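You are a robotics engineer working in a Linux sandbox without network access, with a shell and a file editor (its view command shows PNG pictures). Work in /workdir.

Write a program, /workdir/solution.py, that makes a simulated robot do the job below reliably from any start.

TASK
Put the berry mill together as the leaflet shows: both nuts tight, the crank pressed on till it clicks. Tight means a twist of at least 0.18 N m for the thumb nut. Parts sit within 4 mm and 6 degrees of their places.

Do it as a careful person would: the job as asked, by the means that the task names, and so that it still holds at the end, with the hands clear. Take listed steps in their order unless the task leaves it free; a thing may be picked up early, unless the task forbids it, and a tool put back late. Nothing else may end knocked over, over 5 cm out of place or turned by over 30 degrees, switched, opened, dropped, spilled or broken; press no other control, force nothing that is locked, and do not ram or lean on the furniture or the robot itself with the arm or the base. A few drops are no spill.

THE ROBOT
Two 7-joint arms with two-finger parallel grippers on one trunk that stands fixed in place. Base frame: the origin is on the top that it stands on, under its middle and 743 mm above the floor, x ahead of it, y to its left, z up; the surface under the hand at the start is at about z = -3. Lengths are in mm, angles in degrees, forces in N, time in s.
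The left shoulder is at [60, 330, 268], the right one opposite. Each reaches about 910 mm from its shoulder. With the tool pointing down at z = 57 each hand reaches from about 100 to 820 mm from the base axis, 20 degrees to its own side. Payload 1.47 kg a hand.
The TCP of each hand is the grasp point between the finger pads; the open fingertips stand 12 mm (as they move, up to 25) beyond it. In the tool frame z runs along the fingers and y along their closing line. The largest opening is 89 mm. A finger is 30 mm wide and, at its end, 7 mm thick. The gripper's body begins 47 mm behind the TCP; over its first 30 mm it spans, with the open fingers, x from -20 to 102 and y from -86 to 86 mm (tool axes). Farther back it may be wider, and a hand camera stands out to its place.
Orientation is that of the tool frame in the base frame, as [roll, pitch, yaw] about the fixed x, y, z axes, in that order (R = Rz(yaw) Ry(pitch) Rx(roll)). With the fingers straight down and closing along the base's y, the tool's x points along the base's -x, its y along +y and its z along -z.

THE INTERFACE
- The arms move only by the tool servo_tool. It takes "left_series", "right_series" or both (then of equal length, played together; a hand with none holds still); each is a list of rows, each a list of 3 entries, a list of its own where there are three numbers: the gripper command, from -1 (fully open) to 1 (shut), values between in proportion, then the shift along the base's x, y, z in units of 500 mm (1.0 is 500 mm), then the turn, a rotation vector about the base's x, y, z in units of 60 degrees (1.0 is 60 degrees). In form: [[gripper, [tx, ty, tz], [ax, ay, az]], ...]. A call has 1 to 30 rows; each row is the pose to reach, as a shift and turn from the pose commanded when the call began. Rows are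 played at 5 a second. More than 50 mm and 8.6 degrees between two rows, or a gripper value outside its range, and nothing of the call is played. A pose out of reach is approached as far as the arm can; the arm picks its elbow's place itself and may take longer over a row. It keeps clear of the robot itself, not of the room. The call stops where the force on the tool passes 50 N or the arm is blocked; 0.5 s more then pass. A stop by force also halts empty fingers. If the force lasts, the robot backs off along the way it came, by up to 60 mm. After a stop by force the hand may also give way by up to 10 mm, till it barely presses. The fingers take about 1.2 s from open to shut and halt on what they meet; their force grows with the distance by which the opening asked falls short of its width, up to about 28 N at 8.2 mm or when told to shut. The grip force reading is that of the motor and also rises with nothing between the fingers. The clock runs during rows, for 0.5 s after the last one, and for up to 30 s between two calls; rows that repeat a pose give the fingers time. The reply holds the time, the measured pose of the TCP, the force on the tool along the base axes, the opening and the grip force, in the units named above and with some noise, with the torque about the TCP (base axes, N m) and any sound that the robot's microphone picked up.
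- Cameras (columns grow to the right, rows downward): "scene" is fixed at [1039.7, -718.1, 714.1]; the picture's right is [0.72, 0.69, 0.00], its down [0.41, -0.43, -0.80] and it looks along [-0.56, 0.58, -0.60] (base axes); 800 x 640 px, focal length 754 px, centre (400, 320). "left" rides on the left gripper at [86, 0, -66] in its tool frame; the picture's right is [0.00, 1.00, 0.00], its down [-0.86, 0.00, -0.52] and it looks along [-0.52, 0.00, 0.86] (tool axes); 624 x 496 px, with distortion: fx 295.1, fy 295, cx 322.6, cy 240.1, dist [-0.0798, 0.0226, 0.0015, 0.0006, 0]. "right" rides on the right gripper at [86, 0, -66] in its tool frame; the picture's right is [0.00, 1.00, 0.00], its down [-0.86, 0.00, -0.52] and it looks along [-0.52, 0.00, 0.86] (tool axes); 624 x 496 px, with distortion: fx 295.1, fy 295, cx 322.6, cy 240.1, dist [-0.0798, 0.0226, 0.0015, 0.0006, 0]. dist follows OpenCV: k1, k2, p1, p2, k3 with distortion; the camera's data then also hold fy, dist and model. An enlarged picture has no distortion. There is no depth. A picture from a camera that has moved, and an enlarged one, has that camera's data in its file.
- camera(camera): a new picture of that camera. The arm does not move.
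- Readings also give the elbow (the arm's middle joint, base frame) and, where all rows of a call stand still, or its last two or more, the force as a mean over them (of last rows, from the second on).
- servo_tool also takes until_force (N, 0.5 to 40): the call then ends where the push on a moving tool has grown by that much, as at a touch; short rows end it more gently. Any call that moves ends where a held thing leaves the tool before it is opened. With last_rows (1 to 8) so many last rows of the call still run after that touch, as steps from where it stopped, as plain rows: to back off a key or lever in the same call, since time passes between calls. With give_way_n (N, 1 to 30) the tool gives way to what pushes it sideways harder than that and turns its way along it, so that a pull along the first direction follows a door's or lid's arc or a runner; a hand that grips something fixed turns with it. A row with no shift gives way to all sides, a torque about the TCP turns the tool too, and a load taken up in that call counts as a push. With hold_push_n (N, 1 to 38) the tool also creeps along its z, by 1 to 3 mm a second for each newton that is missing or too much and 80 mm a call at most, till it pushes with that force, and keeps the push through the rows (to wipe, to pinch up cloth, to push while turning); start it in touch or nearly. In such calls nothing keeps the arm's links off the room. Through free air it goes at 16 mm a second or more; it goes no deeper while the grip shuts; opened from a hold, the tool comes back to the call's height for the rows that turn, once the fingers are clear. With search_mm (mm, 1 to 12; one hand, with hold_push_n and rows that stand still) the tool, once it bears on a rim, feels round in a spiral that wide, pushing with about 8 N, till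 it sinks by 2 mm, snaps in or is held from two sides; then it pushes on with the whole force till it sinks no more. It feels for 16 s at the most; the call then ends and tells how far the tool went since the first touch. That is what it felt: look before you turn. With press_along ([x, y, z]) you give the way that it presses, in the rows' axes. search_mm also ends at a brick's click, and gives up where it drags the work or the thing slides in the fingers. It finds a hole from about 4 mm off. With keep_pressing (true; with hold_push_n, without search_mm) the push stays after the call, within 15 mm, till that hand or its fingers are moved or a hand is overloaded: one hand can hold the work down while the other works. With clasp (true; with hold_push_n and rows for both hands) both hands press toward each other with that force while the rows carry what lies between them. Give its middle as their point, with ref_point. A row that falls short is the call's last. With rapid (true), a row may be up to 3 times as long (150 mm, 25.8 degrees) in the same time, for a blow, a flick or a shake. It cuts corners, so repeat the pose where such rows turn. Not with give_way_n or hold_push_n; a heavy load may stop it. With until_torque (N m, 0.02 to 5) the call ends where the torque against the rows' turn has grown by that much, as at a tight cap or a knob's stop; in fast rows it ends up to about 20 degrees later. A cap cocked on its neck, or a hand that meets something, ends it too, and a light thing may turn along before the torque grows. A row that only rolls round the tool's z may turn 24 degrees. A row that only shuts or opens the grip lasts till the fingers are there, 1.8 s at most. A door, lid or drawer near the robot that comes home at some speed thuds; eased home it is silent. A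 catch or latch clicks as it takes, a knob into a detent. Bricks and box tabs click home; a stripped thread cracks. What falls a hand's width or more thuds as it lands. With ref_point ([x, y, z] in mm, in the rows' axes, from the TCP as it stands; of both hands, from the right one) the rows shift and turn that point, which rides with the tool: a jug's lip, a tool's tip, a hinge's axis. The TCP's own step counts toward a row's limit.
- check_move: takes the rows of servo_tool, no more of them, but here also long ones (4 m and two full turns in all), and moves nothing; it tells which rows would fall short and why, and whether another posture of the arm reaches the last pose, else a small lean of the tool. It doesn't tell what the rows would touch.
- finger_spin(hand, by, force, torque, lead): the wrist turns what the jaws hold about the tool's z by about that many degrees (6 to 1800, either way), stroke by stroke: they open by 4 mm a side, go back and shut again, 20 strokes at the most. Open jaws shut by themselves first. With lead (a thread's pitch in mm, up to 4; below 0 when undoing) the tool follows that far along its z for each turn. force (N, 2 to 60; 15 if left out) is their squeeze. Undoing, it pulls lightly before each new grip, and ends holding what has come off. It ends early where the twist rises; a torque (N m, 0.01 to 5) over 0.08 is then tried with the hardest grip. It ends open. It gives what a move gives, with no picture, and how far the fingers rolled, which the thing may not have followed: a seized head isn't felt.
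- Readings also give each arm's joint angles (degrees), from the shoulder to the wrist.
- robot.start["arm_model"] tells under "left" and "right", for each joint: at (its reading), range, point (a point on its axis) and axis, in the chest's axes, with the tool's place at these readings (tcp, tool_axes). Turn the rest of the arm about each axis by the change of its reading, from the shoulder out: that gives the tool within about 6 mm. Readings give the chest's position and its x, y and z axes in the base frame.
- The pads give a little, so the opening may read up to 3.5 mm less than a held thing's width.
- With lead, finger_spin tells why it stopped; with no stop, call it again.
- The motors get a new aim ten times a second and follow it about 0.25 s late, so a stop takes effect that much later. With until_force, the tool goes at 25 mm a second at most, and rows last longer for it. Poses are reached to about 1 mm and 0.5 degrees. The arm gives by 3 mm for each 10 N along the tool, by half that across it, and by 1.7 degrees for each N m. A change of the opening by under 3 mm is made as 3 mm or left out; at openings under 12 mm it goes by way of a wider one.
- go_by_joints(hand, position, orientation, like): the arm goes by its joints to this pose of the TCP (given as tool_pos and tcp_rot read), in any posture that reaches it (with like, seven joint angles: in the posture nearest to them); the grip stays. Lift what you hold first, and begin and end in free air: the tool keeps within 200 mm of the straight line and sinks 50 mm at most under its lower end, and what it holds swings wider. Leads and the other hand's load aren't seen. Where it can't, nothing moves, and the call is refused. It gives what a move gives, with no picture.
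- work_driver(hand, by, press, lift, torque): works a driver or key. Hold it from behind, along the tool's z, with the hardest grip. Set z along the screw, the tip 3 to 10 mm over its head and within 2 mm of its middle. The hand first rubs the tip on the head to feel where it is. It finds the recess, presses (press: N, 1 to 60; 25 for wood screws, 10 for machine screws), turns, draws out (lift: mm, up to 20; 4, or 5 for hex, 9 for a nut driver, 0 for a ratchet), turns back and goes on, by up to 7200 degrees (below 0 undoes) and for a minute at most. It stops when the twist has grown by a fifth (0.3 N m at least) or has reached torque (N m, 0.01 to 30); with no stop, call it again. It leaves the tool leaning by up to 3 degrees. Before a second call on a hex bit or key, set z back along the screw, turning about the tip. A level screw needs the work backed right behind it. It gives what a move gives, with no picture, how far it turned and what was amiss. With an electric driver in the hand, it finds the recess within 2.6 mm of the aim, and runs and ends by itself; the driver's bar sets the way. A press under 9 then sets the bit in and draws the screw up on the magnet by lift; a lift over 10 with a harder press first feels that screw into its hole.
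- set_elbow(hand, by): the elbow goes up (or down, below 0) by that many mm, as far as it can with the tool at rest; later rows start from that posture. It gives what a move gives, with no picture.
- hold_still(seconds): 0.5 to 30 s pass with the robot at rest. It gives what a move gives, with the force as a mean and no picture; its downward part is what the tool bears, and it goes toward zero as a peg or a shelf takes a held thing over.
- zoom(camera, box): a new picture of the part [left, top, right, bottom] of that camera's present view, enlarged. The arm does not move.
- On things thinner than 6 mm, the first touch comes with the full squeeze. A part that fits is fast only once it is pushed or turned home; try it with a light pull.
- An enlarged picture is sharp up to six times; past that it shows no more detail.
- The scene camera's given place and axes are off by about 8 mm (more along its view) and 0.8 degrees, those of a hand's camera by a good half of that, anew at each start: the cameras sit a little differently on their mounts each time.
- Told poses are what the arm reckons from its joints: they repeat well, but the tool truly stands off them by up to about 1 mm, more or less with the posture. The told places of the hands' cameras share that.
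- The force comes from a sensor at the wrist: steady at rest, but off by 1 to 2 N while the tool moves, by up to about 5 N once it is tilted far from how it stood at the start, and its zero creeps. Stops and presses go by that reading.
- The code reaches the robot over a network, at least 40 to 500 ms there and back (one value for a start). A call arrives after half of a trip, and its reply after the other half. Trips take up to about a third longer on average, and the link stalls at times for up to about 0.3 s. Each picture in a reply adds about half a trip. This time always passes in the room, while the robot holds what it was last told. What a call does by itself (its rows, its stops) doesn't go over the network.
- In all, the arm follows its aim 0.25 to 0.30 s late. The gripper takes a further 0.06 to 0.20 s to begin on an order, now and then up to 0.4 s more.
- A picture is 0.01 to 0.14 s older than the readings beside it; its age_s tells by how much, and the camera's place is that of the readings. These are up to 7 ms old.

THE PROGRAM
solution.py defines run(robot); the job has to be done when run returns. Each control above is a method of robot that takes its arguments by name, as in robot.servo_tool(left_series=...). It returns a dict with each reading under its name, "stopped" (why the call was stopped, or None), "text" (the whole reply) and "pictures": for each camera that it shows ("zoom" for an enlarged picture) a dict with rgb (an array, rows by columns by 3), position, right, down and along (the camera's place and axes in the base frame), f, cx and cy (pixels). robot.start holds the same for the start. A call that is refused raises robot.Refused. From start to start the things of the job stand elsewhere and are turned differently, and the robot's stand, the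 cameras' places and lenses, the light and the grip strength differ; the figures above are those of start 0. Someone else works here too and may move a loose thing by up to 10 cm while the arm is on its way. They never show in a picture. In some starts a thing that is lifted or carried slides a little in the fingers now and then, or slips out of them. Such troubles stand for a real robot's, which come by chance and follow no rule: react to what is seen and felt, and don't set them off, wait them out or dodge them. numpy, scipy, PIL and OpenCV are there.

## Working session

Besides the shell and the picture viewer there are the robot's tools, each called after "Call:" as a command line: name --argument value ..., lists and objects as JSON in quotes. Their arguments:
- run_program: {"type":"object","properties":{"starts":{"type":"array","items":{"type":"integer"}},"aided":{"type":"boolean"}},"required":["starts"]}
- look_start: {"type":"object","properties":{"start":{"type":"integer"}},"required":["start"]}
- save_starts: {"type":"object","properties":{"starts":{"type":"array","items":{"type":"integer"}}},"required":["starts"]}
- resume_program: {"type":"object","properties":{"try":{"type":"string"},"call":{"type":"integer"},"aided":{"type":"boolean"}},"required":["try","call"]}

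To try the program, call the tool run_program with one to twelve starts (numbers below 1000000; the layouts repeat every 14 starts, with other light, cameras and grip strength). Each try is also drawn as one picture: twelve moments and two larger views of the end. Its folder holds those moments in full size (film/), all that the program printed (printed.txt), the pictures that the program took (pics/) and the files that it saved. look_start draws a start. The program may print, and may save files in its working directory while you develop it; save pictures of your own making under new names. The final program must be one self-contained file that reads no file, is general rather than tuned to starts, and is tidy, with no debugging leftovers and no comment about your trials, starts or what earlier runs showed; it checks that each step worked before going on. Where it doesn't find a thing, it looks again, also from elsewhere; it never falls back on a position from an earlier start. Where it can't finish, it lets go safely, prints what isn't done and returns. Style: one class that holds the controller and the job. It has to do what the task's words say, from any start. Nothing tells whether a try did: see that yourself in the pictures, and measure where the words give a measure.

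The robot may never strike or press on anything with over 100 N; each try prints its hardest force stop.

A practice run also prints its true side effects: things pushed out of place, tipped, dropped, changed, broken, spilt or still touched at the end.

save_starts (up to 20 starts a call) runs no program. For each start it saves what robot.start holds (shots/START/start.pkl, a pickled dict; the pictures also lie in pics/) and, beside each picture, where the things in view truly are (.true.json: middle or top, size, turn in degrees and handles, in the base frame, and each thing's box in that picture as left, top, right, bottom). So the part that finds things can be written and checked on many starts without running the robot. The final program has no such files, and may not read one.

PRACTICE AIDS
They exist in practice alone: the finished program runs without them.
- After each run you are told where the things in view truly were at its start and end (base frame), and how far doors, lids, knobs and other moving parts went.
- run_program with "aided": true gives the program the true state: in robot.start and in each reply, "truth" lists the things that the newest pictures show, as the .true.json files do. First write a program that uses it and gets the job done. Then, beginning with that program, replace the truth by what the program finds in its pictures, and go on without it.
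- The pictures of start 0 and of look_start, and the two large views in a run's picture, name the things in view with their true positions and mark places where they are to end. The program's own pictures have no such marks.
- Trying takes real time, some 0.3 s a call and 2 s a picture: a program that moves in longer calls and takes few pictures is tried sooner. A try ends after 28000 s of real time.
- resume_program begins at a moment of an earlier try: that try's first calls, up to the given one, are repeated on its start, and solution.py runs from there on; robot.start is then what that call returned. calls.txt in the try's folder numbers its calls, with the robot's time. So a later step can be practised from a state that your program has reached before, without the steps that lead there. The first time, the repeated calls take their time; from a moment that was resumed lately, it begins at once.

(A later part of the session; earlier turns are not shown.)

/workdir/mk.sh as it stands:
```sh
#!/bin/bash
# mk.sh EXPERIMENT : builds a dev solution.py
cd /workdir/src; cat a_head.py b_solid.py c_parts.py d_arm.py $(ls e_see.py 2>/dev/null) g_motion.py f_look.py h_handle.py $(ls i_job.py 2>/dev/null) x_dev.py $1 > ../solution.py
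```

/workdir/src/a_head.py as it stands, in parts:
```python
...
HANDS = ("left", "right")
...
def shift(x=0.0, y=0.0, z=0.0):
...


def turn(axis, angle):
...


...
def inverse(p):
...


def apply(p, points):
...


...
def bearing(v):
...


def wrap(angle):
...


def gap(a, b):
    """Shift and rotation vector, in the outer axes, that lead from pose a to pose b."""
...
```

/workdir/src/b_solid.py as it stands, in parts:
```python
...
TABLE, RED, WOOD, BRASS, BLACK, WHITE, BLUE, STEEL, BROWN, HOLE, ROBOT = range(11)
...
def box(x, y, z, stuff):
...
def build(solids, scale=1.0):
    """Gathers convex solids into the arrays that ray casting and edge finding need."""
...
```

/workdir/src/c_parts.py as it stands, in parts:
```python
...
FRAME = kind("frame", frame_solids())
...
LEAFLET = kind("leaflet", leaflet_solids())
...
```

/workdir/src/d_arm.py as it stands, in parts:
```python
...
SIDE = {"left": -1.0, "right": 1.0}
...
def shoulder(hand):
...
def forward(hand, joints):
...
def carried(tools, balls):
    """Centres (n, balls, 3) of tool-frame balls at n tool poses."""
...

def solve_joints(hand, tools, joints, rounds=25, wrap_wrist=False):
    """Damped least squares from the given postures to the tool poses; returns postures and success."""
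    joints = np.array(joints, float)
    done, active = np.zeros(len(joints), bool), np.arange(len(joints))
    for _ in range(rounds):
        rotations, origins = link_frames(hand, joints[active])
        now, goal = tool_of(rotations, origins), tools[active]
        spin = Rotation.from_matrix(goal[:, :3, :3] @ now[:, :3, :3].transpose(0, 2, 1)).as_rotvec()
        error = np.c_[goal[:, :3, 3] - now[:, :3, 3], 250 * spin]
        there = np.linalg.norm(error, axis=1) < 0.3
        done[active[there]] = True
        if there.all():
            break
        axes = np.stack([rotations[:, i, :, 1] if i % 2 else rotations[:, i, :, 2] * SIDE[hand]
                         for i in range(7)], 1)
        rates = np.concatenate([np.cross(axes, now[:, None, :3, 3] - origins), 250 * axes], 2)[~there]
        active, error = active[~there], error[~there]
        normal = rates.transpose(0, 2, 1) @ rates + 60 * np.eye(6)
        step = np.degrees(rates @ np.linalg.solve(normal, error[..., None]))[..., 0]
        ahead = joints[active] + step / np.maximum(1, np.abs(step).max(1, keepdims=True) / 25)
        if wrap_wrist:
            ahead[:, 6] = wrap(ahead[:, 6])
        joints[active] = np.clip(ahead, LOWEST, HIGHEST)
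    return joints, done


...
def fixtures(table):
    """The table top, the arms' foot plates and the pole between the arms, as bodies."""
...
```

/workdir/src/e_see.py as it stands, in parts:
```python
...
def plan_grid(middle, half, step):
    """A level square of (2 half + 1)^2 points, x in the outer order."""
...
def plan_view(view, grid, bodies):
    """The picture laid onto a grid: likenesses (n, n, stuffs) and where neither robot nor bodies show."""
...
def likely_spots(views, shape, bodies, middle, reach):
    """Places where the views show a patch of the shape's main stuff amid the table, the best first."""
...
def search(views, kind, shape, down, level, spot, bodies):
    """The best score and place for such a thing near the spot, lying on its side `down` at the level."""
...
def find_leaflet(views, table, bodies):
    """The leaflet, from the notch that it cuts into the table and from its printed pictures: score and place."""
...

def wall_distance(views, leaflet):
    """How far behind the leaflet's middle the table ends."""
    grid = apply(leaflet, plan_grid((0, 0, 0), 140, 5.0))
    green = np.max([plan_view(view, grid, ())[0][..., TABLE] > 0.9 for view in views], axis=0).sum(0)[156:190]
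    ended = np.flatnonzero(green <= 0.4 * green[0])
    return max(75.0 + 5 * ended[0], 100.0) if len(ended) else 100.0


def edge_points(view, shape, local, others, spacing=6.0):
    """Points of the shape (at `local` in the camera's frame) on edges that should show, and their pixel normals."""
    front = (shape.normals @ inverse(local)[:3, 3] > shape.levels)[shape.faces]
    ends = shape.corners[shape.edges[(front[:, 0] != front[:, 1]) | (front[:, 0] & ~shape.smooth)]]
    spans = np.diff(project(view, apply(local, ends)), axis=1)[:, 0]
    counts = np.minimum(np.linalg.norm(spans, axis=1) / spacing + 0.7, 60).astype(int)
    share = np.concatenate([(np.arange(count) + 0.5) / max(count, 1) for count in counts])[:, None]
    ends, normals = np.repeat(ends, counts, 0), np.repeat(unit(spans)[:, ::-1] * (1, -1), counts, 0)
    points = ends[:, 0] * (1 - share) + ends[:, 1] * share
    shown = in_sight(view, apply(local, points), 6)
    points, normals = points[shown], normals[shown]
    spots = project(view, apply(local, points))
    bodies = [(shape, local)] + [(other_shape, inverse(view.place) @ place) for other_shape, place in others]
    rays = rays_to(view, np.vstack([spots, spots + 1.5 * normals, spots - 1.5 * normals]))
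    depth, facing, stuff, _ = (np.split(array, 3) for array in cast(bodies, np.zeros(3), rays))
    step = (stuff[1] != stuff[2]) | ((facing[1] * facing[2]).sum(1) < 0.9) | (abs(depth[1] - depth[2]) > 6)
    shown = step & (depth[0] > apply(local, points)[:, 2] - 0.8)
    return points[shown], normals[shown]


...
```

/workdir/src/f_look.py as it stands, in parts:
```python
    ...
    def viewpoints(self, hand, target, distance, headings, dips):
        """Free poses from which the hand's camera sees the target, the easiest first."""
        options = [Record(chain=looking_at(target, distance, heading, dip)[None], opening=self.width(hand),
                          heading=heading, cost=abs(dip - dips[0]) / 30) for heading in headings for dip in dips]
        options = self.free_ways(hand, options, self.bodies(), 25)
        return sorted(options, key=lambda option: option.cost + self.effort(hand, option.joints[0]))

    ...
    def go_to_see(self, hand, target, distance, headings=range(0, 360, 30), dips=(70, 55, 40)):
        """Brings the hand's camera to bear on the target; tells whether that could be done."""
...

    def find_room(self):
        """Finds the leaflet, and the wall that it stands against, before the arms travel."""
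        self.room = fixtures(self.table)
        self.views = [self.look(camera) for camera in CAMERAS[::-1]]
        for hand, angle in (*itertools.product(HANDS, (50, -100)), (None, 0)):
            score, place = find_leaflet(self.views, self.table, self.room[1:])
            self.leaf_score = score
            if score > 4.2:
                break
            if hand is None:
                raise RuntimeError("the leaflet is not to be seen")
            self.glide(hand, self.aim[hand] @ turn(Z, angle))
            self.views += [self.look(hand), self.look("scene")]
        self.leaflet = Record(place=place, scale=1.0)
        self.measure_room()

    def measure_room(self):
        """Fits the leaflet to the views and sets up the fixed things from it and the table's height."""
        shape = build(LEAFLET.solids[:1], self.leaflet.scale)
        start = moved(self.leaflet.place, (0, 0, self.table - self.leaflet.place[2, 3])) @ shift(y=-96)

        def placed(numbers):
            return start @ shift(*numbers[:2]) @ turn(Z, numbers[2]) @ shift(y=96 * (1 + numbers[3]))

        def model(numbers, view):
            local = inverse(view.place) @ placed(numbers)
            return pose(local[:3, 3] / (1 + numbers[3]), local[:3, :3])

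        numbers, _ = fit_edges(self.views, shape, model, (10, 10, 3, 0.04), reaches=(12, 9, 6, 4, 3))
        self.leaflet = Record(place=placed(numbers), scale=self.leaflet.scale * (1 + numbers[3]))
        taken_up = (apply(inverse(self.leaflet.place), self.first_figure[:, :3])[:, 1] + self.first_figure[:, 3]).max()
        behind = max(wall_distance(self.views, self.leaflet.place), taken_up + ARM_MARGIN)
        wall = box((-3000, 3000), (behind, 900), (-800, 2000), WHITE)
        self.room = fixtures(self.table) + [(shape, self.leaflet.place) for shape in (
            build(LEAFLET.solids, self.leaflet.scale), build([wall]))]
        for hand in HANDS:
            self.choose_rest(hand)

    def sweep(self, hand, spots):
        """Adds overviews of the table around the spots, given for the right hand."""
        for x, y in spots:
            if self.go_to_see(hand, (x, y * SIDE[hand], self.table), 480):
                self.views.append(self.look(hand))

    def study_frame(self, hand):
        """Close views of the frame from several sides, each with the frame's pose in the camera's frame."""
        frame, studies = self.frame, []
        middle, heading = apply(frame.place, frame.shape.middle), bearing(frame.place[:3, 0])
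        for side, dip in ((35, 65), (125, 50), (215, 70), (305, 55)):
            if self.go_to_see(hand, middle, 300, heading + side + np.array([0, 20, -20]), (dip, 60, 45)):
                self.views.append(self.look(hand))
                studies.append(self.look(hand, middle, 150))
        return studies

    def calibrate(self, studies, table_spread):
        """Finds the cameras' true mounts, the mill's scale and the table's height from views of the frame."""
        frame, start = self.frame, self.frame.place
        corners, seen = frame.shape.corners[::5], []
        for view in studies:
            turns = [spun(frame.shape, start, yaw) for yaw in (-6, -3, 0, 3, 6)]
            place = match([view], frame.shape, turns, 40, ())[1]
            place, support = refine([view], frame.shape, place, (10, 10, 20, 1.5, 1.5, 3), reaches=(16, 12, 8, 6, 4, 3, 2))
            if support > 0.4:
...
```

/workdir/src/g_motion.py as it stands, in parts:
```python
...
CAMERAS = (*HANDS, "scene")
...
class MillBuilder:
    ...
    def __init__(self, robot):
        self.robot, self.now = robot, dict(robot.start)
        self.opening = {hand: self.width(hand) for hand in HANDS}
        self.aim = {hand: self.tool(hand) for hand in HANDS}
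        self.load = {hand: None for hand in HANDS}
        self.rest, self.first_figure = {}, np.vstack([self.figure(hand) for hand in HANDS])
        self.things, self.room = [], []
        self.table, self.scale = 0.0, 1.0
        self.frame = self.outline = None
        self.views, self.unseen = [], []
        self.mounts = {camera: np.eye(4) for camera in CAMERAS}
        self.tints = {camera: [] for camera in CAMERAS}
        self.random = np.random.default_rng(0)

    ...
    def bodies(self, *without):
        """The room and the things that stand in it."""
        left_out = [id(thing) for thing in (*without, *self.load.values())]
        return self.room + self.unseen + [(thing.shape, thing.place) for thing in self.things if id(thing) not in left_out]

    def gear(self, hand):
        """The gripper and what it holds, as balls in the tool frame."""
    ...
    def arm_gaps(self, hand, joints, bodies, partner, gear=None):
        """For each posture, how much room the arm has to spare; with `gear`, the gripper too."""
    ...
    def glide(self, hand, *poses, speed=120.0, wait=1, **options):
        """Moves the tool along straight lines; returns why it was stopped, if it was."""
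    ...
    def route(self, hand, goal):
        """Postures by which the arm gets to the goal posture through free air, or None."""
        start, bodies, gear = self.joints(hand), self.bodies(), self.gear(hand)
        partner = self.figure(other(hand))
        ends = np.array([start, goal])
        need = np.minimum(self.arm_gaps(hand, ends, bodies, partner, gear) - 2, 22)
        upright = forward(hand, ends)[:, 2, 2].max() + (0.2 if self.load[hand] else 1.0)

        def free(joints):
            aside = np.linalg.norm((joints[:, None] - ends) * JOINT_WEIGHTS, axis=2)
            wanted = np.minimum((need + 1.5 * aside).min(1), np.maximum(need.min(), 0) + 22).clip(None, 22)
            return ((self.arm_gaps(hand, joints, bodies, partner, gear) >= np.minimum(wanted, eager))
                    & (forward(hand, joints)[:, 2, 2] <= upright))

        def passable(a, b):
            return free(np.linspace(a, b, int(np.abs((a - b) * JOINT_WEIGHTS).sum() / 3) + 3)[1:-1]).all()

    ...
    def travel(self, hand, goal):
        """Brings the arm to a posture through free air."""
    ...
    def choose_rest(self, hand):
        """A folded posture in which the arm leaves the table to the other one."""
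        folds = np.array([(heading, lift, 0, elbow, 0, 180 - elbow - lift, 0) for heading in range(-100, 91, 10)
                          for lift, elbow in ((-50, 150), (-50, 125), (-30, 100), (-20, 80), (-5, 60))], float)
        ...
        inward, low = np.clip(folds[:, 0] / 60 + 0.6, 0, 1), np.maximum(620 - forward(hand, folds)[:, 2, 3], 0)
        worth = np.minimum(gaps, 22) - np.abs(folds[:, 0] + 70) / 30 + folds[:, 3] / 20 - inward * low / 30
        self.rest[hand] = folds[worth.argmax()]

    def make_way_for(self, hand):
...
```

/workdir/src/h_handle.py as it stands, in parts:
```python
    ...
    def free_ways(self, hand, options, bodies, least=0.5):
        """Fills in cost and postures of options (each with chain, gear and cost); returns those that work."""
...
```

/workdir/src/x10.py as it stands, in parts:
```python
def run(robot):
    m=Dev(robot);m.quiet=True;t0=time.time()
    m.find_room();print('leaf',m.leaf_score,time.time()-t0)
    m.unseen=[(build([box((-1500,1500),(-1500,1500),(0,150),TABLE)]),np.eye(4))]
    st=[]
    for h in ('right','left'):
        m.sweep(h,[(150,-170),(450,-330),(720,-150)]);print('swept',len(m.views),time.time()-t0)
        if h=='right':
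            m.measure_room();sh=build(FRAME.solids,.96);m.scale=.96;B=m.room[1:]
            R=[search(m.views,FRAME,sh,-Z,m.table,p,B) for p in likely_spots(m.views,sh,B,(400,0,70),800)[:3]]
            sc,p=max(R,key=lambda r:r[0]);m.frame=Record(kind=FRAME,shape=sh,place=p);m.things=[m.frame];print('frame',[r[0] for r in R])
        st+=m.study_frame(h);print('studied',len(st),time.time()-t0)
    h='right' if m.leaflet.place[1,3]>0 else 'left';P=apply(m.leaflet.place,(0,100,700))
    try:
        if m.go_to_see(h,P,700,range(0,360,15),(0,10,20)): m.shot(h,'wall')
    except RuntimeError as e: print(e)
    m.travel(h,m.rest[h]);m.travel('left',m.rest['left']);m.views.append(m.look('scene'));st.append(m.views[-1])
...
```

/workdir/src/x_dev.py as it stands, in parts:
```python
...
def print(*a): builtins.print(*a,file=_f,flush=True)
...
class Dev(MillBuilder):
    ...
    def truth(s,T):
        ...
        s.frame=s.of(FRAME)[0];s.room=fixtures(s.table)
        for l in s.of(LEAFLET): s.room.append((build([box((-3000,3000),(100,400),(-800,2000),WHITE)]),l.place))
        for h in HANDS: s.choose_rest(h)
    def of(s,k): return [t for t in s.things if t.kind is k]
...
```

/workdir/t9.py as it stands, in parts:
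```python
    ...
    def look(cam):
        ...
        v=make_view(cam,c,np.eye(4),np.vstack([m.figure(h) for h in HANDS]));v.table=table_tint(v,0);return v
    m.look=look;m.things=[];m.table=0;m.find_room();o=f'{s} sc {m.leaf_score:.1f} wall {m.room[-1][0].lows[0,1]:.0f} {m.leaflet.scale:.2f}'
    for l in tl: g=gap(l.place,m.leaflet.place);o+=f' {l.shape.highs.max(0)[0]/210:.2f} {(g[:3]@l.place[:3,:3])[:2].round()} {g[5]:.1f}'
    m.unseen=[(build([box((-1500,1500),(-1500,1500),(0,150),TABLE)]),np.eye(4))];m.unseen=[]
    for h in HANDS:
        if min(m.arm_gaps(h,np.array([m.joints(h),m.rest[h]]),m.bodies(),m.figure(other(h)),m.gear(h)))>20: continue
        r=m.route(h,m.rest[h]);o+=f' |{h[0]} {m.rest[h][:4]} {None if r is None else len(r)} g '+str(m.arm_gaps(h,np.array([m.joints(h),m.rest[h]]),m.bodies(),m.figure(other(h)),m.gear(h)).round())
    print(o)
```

View /workdir/v/a.png

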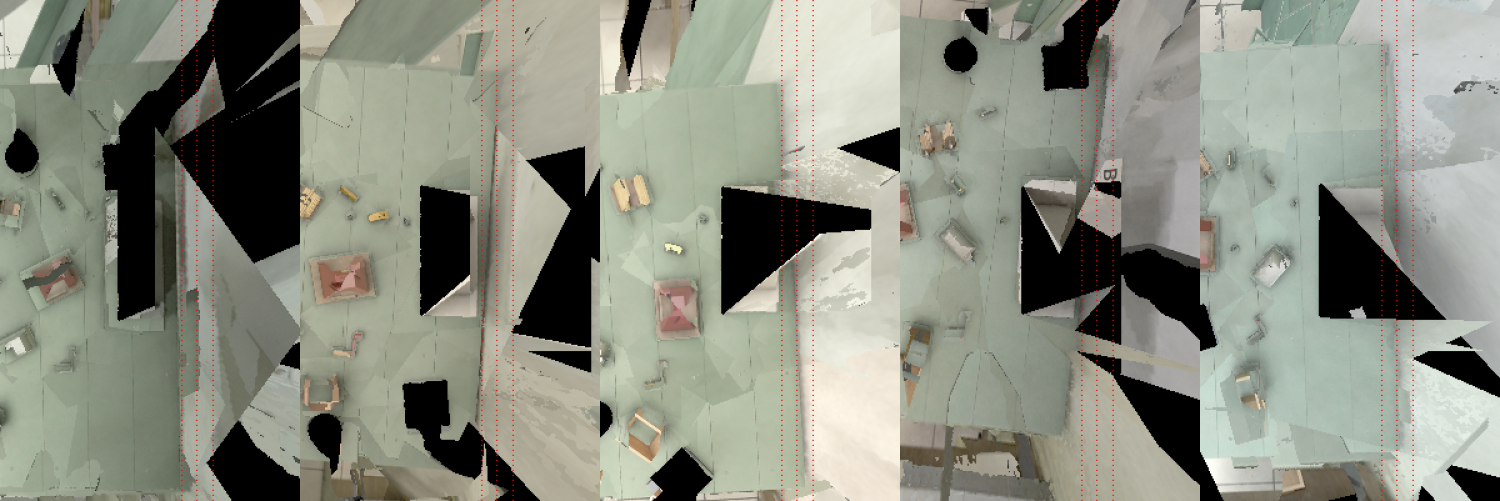

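View /workdir/v/b.png

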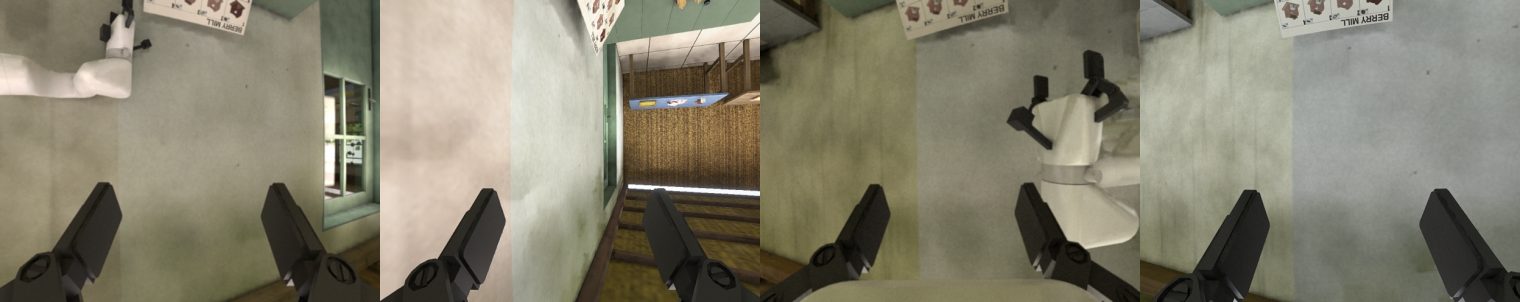

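```bash
cd /workdir
python3 - <<'E'
p='src/e_see.py';s=open(p).read()
a=s.index("def wall_distance");b=s.index("def edge_points")
s=s[:a]+'''def find_table_end(views, leaflet, bodies):
    """The pose of the table's edge behind the leaflet: x runs along it and y away from the table."""
    grid = plan_grid((0, -150, 0), 170, 5.0)
    laid = [plan_view(view, apply(leaflet, grid), bodies) for view in views]
    green = ndimage.binary_opening(np.max([colours[..., TABLE] > 0.9 for colours, _ in laid], axis=0), iterations=2)
    beyond = np.max([seen for _, seen in laid], axis=0).astype(bool) & ~green
    border = grid[(green & ndimage.binary_dilation(ndimage.binary_opening(beyond, iterations=2))).ravel()]

    def sharpness(yaw):
        counts = [np.histogram(line, 400, (-1200, 1200))[0] * 1.0 for line in apply(turn(Z, -yaw), border).T[:2]]
        return (ndimage.gaussian_filter1d(counts, 1.0) ** 2).sum() * (1 - (yaw / 25) ** 2)

    square = turn(Z, max(np.arange(-12, 12.1, 0.5), key=sharpness))
    depth = apply(inverse(square), grid)[:, 1].reshape(green.shape)
    end = max(range(90, 200, 5), key=lambda end: (green.astype(float) - beyond)[(depth > 60) & (depth < end)].sum())
    return leaflet @ square @ shift(y=end)


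'''+s[b:]
open(p,'w').write(s)
p='src/f_look.py';s=open(p).read()
a=s.index("        taken_up =");b=s.index("        for hand in HANDS:\n            self.choose_rest")
s=s[:a]+'''        self.room = fixtures(self.table) + [(build(LEAFLET.solids, self.leaflet.scale), self.leaflet.place)]
        end = find_table_end(self.views, self.leaflet.place, self.room[1:])
        taken_up = (apply(inverse(end), self.first_figure[:, :3])[:, 1] + self.first_figure[:, 3]).max()
        self.room.append((build([box((-3000, 3000), (max(taken_up, 10), 900), (-800, 2000), WHITE)]), end))
'''+s[b:]
open(p,'w').write(s)
E
./mk.sh x10.py; python3 - <<'E'
s=open('/workdir/t9.py').read()
s=s.replace("o=f'{s} sc {m.leaf_score:.1f} wall {m.room[-1][0].lows[0,1]:.0f} {m.leaflet.scale:.2f}'","W=m.room[-1][1];o=f'{s%14:2d} {s:4d} sc {m.leaf_score:.1f} wall {bearing(W[:3,0]):.1f} d0 {-inverse(W)[1,3]:.0f} dsh {min(-apply(inverse(W),shoulder(h))[1] for h in HANDS):.0f} +{m.room[-1][0].lows[0,1]:.0f} rel {wrap(bearing(W[:3,0])-bearing(m.leaflet.place[:3,0])):.1f} {-(inverse(W)@m.leaflet.place)[1,3]:.0f}'")
s=s.replace("o+=f' {l.shape.highs.max(0)[0]/210:.2f} {(g[:3]@l.place[:3,:3])[:2].round()} {g[5]:.1f}'","o+=f' L{(g[:3]@l.place[:3,:3])[:2].round()}'").replace("r=m.route(h,m.rest[h]);","").replace(" {None if r is None else len(r)}","")
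open('/workdir/t9.py','w').write(s)
E
export OMP_NUM_THREADS=1 OPENBLAS_NUM_THREADS=1; (python3 t9.py $(seq 0 16) > o1.txt &  python3 t9.py $(seq 17 28) 42 56 1000 1001 1002 > o2.txt; wait); cat o1.txt o2.txt | sort -n | cut -c1-120
```

```text
 0    0 sc 5.6 wall -4.5 d0 567 dsh 234 +10 rel 0.0 155 L[-39.  54.]
 0   14 sc 5.1 wall -5.0 d0 530 dsh 196 +10 rel 0.0 90 L[-13.  78.]
 0   28 sc 6.6 wall -4.2 d0 546 dsh 213 +10 rel -0.5 195 L[-7. -6.]
 0   42 sc 7.3 wall -2.8 d0 457 dsh 125 +11 rel -1.5 120 L[ -6. -11.] |l [20. -5.  0. 60.] g [-12.  25.]
 0   56 sc 7.0 wall -3.3 d0 476 dsh 143 +10 rel -2.0 120 L[-6.  4.] |l [  0. -20.   0.  80.] g [ 1. 28.]
 1    1 sc 6.1 wall -90.8 d0 773 dsh 708 +10 rel -2.0 140 L[-4.  1.]
 1   15 sc 5.8 wall -91.7 d0 787 dsh 717 +10 rel -2.0 155 L[-6.  5.]
 2    2 sc 7.4 wall 170.7 d0 452 dsh 136 +10 rel -5.0 105 L[-11.  -4.]
 2   16 sc 8.0 wall 171.4 d0 451 dsh 134 +10 rel -3.5 90 L[-3.  4.] |r [-10. -50.   0. 125.] g [-4. 26.]
 3    3 sc 7.6 wall -130.3 d0 650 dsh 391 +10 rel 4.5 125
 3   17 sc 7.9 wall -131.1 d0 642 dsh 380 +10 rel 3.0 120 L[-11.   1.]
 4    4 sc 6.9 wall -43.3 d0 565 dsh 283 +10 rel 2.5 120 L[9. 5.]
 4   18 sc 7.2 wall -44.7 d0 593 dsh 316 +10 rel 1.5 135 L[4. 6.]
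 5    5 sc 7.1 wall -0.0 d0 478 dsh 148 +10 rel -1.5 115 L[-4.  1.] |l [-10. -50.   0. 125.] g [ 6. 28.]
 5   19 sc 6.8 wall 1.0 d0 486 dsh 157 +10 rel -2.5 125 L[0. 6.] |l [-20. -50.   0. 125.] g [14. 21.]
 6    6 sc 6.5 wall -88.3 d0 758 dsh 688 +10 rel -1.5 185 L[-5.  1.]
 6   20 sc 6.2 wall -87.7 d0 751 dsh 678 +10 rel 0.0 185 L[-6. -7.]
 6 1000 sc 7.2 wall -88.2 d0 751 dsh 681 +10 rel -2.0 180 L[-5. -1.]
 7    7 sc 8.0 wall -133.8 d0 616 dsh 344 +10 rel 2.0 120 L[-8. -0.]
 7   21 sc 6.4 wall -133.8 d0 632 dsh 360 +10 rel 5.0 125 L[18. 11.]
 7 1001 sc 8.0 wall -134.6 d0 608 dsh 333 +10 rel 2.5 120 L[-10.  -4.]
 8    8 sc 7.6 wall -10.9 d0 464 dsh 129 +10 rel -3.5 110 L[34.  8.]
 8   22 sc 5.9 wall -10.1 d0 434 dsh 98 +10 rel -4.0 105 L[ 1. -7.] |l [60. -5.  0. 60.] g [ 5. 28.]
 8 1002 sc 8.3 wall -11.5 d0 468 dsh 133 +10 rel -1.5 115 L[-8.  4.] |l [ 10. -20.   0.  80.] g [18. 22.]
 9    9 sc 6.3 wall -104.6 d0 797 dsh 656 +10 rel 2.0 135 L[-5.  3.]
 9   23 sc 7.1 wall -104.6 d0 792 dsh 651 +10 rel 1.5 125 L[-6.  8.]
10   10 sc 6.0 wall -86.1 d0 790 dsh 708 +10 rel -3.5 100 L[-20.   3.]
10   24 sc 6.6 wall -86.4 d0 791 dsh 710 +10 rel -3.0 95 L[17.  7.]
11   11 sc 7.6 wall -14.5 d0 525 dsh 190 +10 rel 6.0 135 L[ 8. 18.]
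11   25 sc 6.9 wall -14.9 d0 498 dsh 164 +10 rel 5.5 125 L[ 4. -1.]
12   12 sc 5.8 wall -35.0 d0 553 dsh 248 +10 rel 2.5 130 L[ 1. -2.]
12   26 sc 8.0 wall -33.9 d0 535 dsh 228 +10 rel 0.0 135 L[ -7. -19.]
13   13 sc 6.7 wall -11.2 d0 442 dsh 107 +10 rel 5.0 90 L[-9. -0.] |l [50. -5.  0. 60.] g [13. 26.]
13   27 sc 6.7 wall -12.0 d0 487 dsh 152 +10 rel 5.5 130 L[ 1. -2.]
```

```bash
cd /workdir && python3 - <<'E'
p='src/e_see.py';s=open(p).read()
s=s.replace("end = max(range(90, 200, 5),","end = max(range(90, 131, 5),")
open(p,'w').write(s)
p='src/g_motion.py';s=open(p).read()
s=s.replace("self.views, self.unseen = [], []","self.views, self.floor = [], 285.0")
s=s.replace("return self.room + self.unseen + [","return self.room + [")
s=s.replace('''        upright = forward(hand, ends)[:, 2, 2].max() + (0.2 if self.load[hand] else 1.0)
''','''        upright = forward(hand, ends)[:, 2, 2].max() + (0.2 if self.load[hand] else 1.0)
        floor = min(self.floor, lowest(forward(hand, ends), gear).min()) - 8
''')
s=s.replace('''            return ((self.arm_gaps(hand, joints, bodies, partner, gear) >= np.minimum(wanted, eager))
                    & (forward(hand, joints)[:, 2, 2] <= upright))
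''','''            tools = forward(hand, joints)
            return ((self.arm_gaps(hand, joints, bodies, partner, gear) >= np.minimum(wanted, eager))
                    & (tools[:, 2, 2] <= upright) & (lowest(tools, gear) > floor))
''')
s=s.replace('''        worth = np.minimum(gaps, 22) - np.abs(folds[:, 0] + 70) / 30 + folds[:, 3] / 20 - inward * low / 30
''','''        worth = np.minimum(gaps, 22) - np.abs(folds[:, 0] + 70) / 30 + folds[:, 3] / 20 - inward * low / 30
        worth += np.minimum(-apply(inverse(self.wall), forward(hand, folds)[:, :3, 3])[:, 1], 220) / 15
''')
s=s.replace("self.frame = self.outline = None","self.frame = self.outline = self.leaflet = self.wall = None")
open(p,'w').write(s)
p='src/d_arm.py';s=open(p).read()
s=s.replace('''def solve_joints(''','''def lowest(tools, balls):
    return (carried(tools, balls)[..., 2] - balls[:, 3]).min(1)


def solve_joints(''')
open(p,'w').write(s)
p='src/f_look.py';s=open(p).read()
s=s.replace("end = find_table_end(","self.wall = find_table_end(").replace("inverse(end)","inverse(self.wall)").replace("WHITE)]), end))","WHITE)]), self.wall))")
s=s.replace('''        options = self.free_ways(hand, options, self.bodies(), 25)
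''','''        options = [option for option in options if lowest(option.chain, self.gear(hand))[0] > self.floor]
        options = self.free_ways(hand, options, self.bodies(), 25)
''')
a=s.index("    def find_room");b=s.index("    def measure_room")
s=s[:a]+'''    def find_room(self):
        """Finds the leaflet, and the wall that it stands against; the wrists turn for more views if need be."""
        for hand, angle in (*itertools.product(HANDS, (50, -100)), (None, 0)):
            score, place = find_leaflet(self.views, self.table, fixtures(self.table)[1:])
            if score > 4.2:
                break
            if hand is None:
                raise RuntimeError("the leaflet is not to be seen")
            self.glide(hand, self.aim[hand] @ turn(Z, angle))
            self.views += [self.look(hand), self.look("scene")]
        self.leaflet = Record(place=place, scale=1.0)
        self.measure_room()

'''+s[b:]
a=s.index("    def sweep");b=s.index("    def calibrate")
s=s[:a]+'''    def sweep(self, hand, spots):
        """Adds overviews of the table around the spots, given for the right hand."""
        for x, y in spots:
            if self.go_to_see(hand, (x, y * SIDE[hand], self.table), 480):
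                self.views.append(self.look(hand))

    def study_frame(self, hand):
        """Enlarged views of the frame from several sides and distances, and in several parts of the picture."""
        frame, studies = self.frame, []
        middle, heading = apply(frame.place, frame.shape.middle), bearing(frame.place[:3, 0])
        for side, dip, distance, aside in ((35, 65, 250, 0), (125, 50, 330, 130), (215, 70, 450, -220), (305, 55, 260, 0)):
            target = middle + apply(turn(Z, heading + side), (0, aside, 0))
            if self.go_to_see(hand, target, distance, heading + side + np.array([0, 20, -20, 45, -45]), (dip, 60, 45)):
                self.views.append(self.look(hand))
                studies.append(self.look(hand, middle, 150))
        return studies

'''+s[b:]
open(p,'w').write(s)
open('src/x10.py','w').write('''def run(robot):
    m=Dev(robot);m.quiet=True;t0=time.time()
    m.views=[m.look(c) for c in CAMERAS[::-1]]
    m.find_room();print('leaf',m.leaflet.place[:2,3],time.time()-t0)
    st=[]
    for h in ('right','left'):
        m.sweep(h,[(150,-170),(450,-330),(720,-150)]);print('swept',len(m.views),time.time()-t0)
        if h=='right':
            m.find_room();print('leaf',m.leaflet.place[:2,3],time.time()-t0);m.floor=150;sh=build(FRAME.solids,.96);m.scale=.96;B=m.room[1:]
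            R=[search(m.views,FRAME,sh,-Z,m.table,p,B) for p in likely_spots(m.views,sh,B,(400,0,70),800)[:3]]
            sc,p=max(R,key=lambda r:r[0]);m.frame=Record(kind=FRAME,shape=sh,place=p);m.things=[m.frame];print('frame',[r[0] for r in R])
        st+=m.study_frame(h);print('studied',len(st),time.time()-t0)
    m.travel('left',m.rest['left']);m.views.append(m.look('scene'));st.append(m.views[-1])
    pickle.dump(dict(raw=m.raw,studies=[v.no for v in st],views=[v.no for v in m.views],frame=m.frame.place,leaflet=m.leaflet,tints=m.tints),open('views.pkl','wb'))
    m.calibrate(st,10);print(m.table,m.scale,m.frame.place[:3,3],bearing(m.frame.place[:3,0]),[gap(np.eye(4),v).round(1) for v in m.mounts.values()],time.time()-t0)
''')
s=open('src/x_dev.py').read()
s=s.replace("""        for l in s.of(LEAFLET): s.room.append((build([box((-3000,3000),(100,400),(-800,2000),WHITE)]),l.place))
""","""        s.wall=shift(y=2000);s.floor=130
        for l in s.of(LEAFLET): s.room.append((build([box((-3000,3000),(100,400),(-800,2000),WHITE)]),l.place));s.wall=l.place@shift(y=100)
""")
open('src/x_dev.py','w').write(s)
s=open('t9.py').read().replace("m.find_room();","m.views=[look(c) for c in CAMERAS[::-1]];m.find_room();").replace(" sc {m.leaf_score:.1f}","").replace("    m.unseen=","    #").replace("        if min(m.arm","        if 0 and min(m.arm").replace("{m.rest[h][:4]}","{m.rest[h][:4].astype(int)} {len(m.route(h,m.rest[h])) if m.route(h,m.rest[h]) is not None else None}")
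open('t9.py','w').write(s)
E
./mk.sh x10.py; export OMP_NUM_THREADS=1 OPENBLAS_NUM_THREADS=1; (python3 t9.py 0 28 1 2 3 4 5 6 > o1.txt &  python3 t9.py $(seq 7 13) 22 > o2.txt; wait); cat o1.txt o2.txt | sort -n | sed 's/wall.*dsh//; s/rel[^|]*//' | cut -c1-150
```

```text
 0    0  209 +10 |l [ 10 -20   0  80] 2 g [28. 28.] |r [-70 -50   0 150] 2 g [28. 28.]
 0   28  148 +10 |l [ 20 -20   0  80] 3 g [ 4. 25.] |r [-70 -50   0 150] 2 g [28. 28.]
 1    1  698 +10 |l [-70 -50   0 150] 2 g [28. 28.] |r [-70 -50   0 150] 2 g [28. 28.]
 2    2  136 +10 |l [-70 -50   0 150] 2 g [28. 28.] |r [10 -5  0 60] 2 g [28. 28.]
 3    3  391 +10 |l [-70 -50   0 150] 2 g [28. 28.] |r [-90 -50   0 150] 2 g [28. 28.]
 4    4  283 +10 |l [-100  -50    0  125] 3 g [28. 28.] |r [-70 -50   0 150] 2 g [28. 28.]
 5    5  148 +10 |l [ 20 -20   0  80] 3 g [ 6. 23.] |r [-70 -50   0 150] 2 g [28. 28.]
 6    6  633 +10 |l [-70 -50   0 150] 2 g [28. 28.] |r [-70 -50   0 150] 2 g [28. 28.]
 7    7  344 +10 |l [-70 -50   0 150] 2 g [28. 28.] |r [-100  -50    0  150] 3 g [28. 28.]
 8    8  129 +10 |l [30 -5  0 60] 2 g [28. 28.] |r [-70 -50   0 150] 2 g [28. 28.]
 8   22  98 +10 |l [60 -5  0 60] 3 g [ 5. 28.] |r [-70 -50   0 150] 2 g [28. 28.]
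 9    9  651 +10 |l [-70 -50   0 150] 2 g [28. 28.] |r [-70 -50   0 150] 2 g [28. 28.]
10   10  708 +10 |l [-70 -50   0 150] 2 g [28. 28.] |r [-70 -50   0 150] 2 g [28. 28.]
11   11  185 +10 |l [20 -5  0 60] 2 g [28. 28.] |r [-70 -50   0 150] 2 g [28. 28.]
12   12  248 +10 |l [ 30 -20   0  80] 2 g [28. 28.] |r [-70 -50   0 150] 2 g [28. 28.]
13   13  107 +10 |l [50 -5  0 60] 3 g [13. 26.] |r [-70 -50   0 150] 2 g [28. 28.]
```

```bash
cd /workdir && grep -n "unseen" src/[a-h]_*.py src/x10.py; ./mk.sh x10.py && python3 -c "exec(open('solution.py').read()); print('ok')" && ls runs | tail -3
```

```text
020_start8
020_start9
021_start12
```

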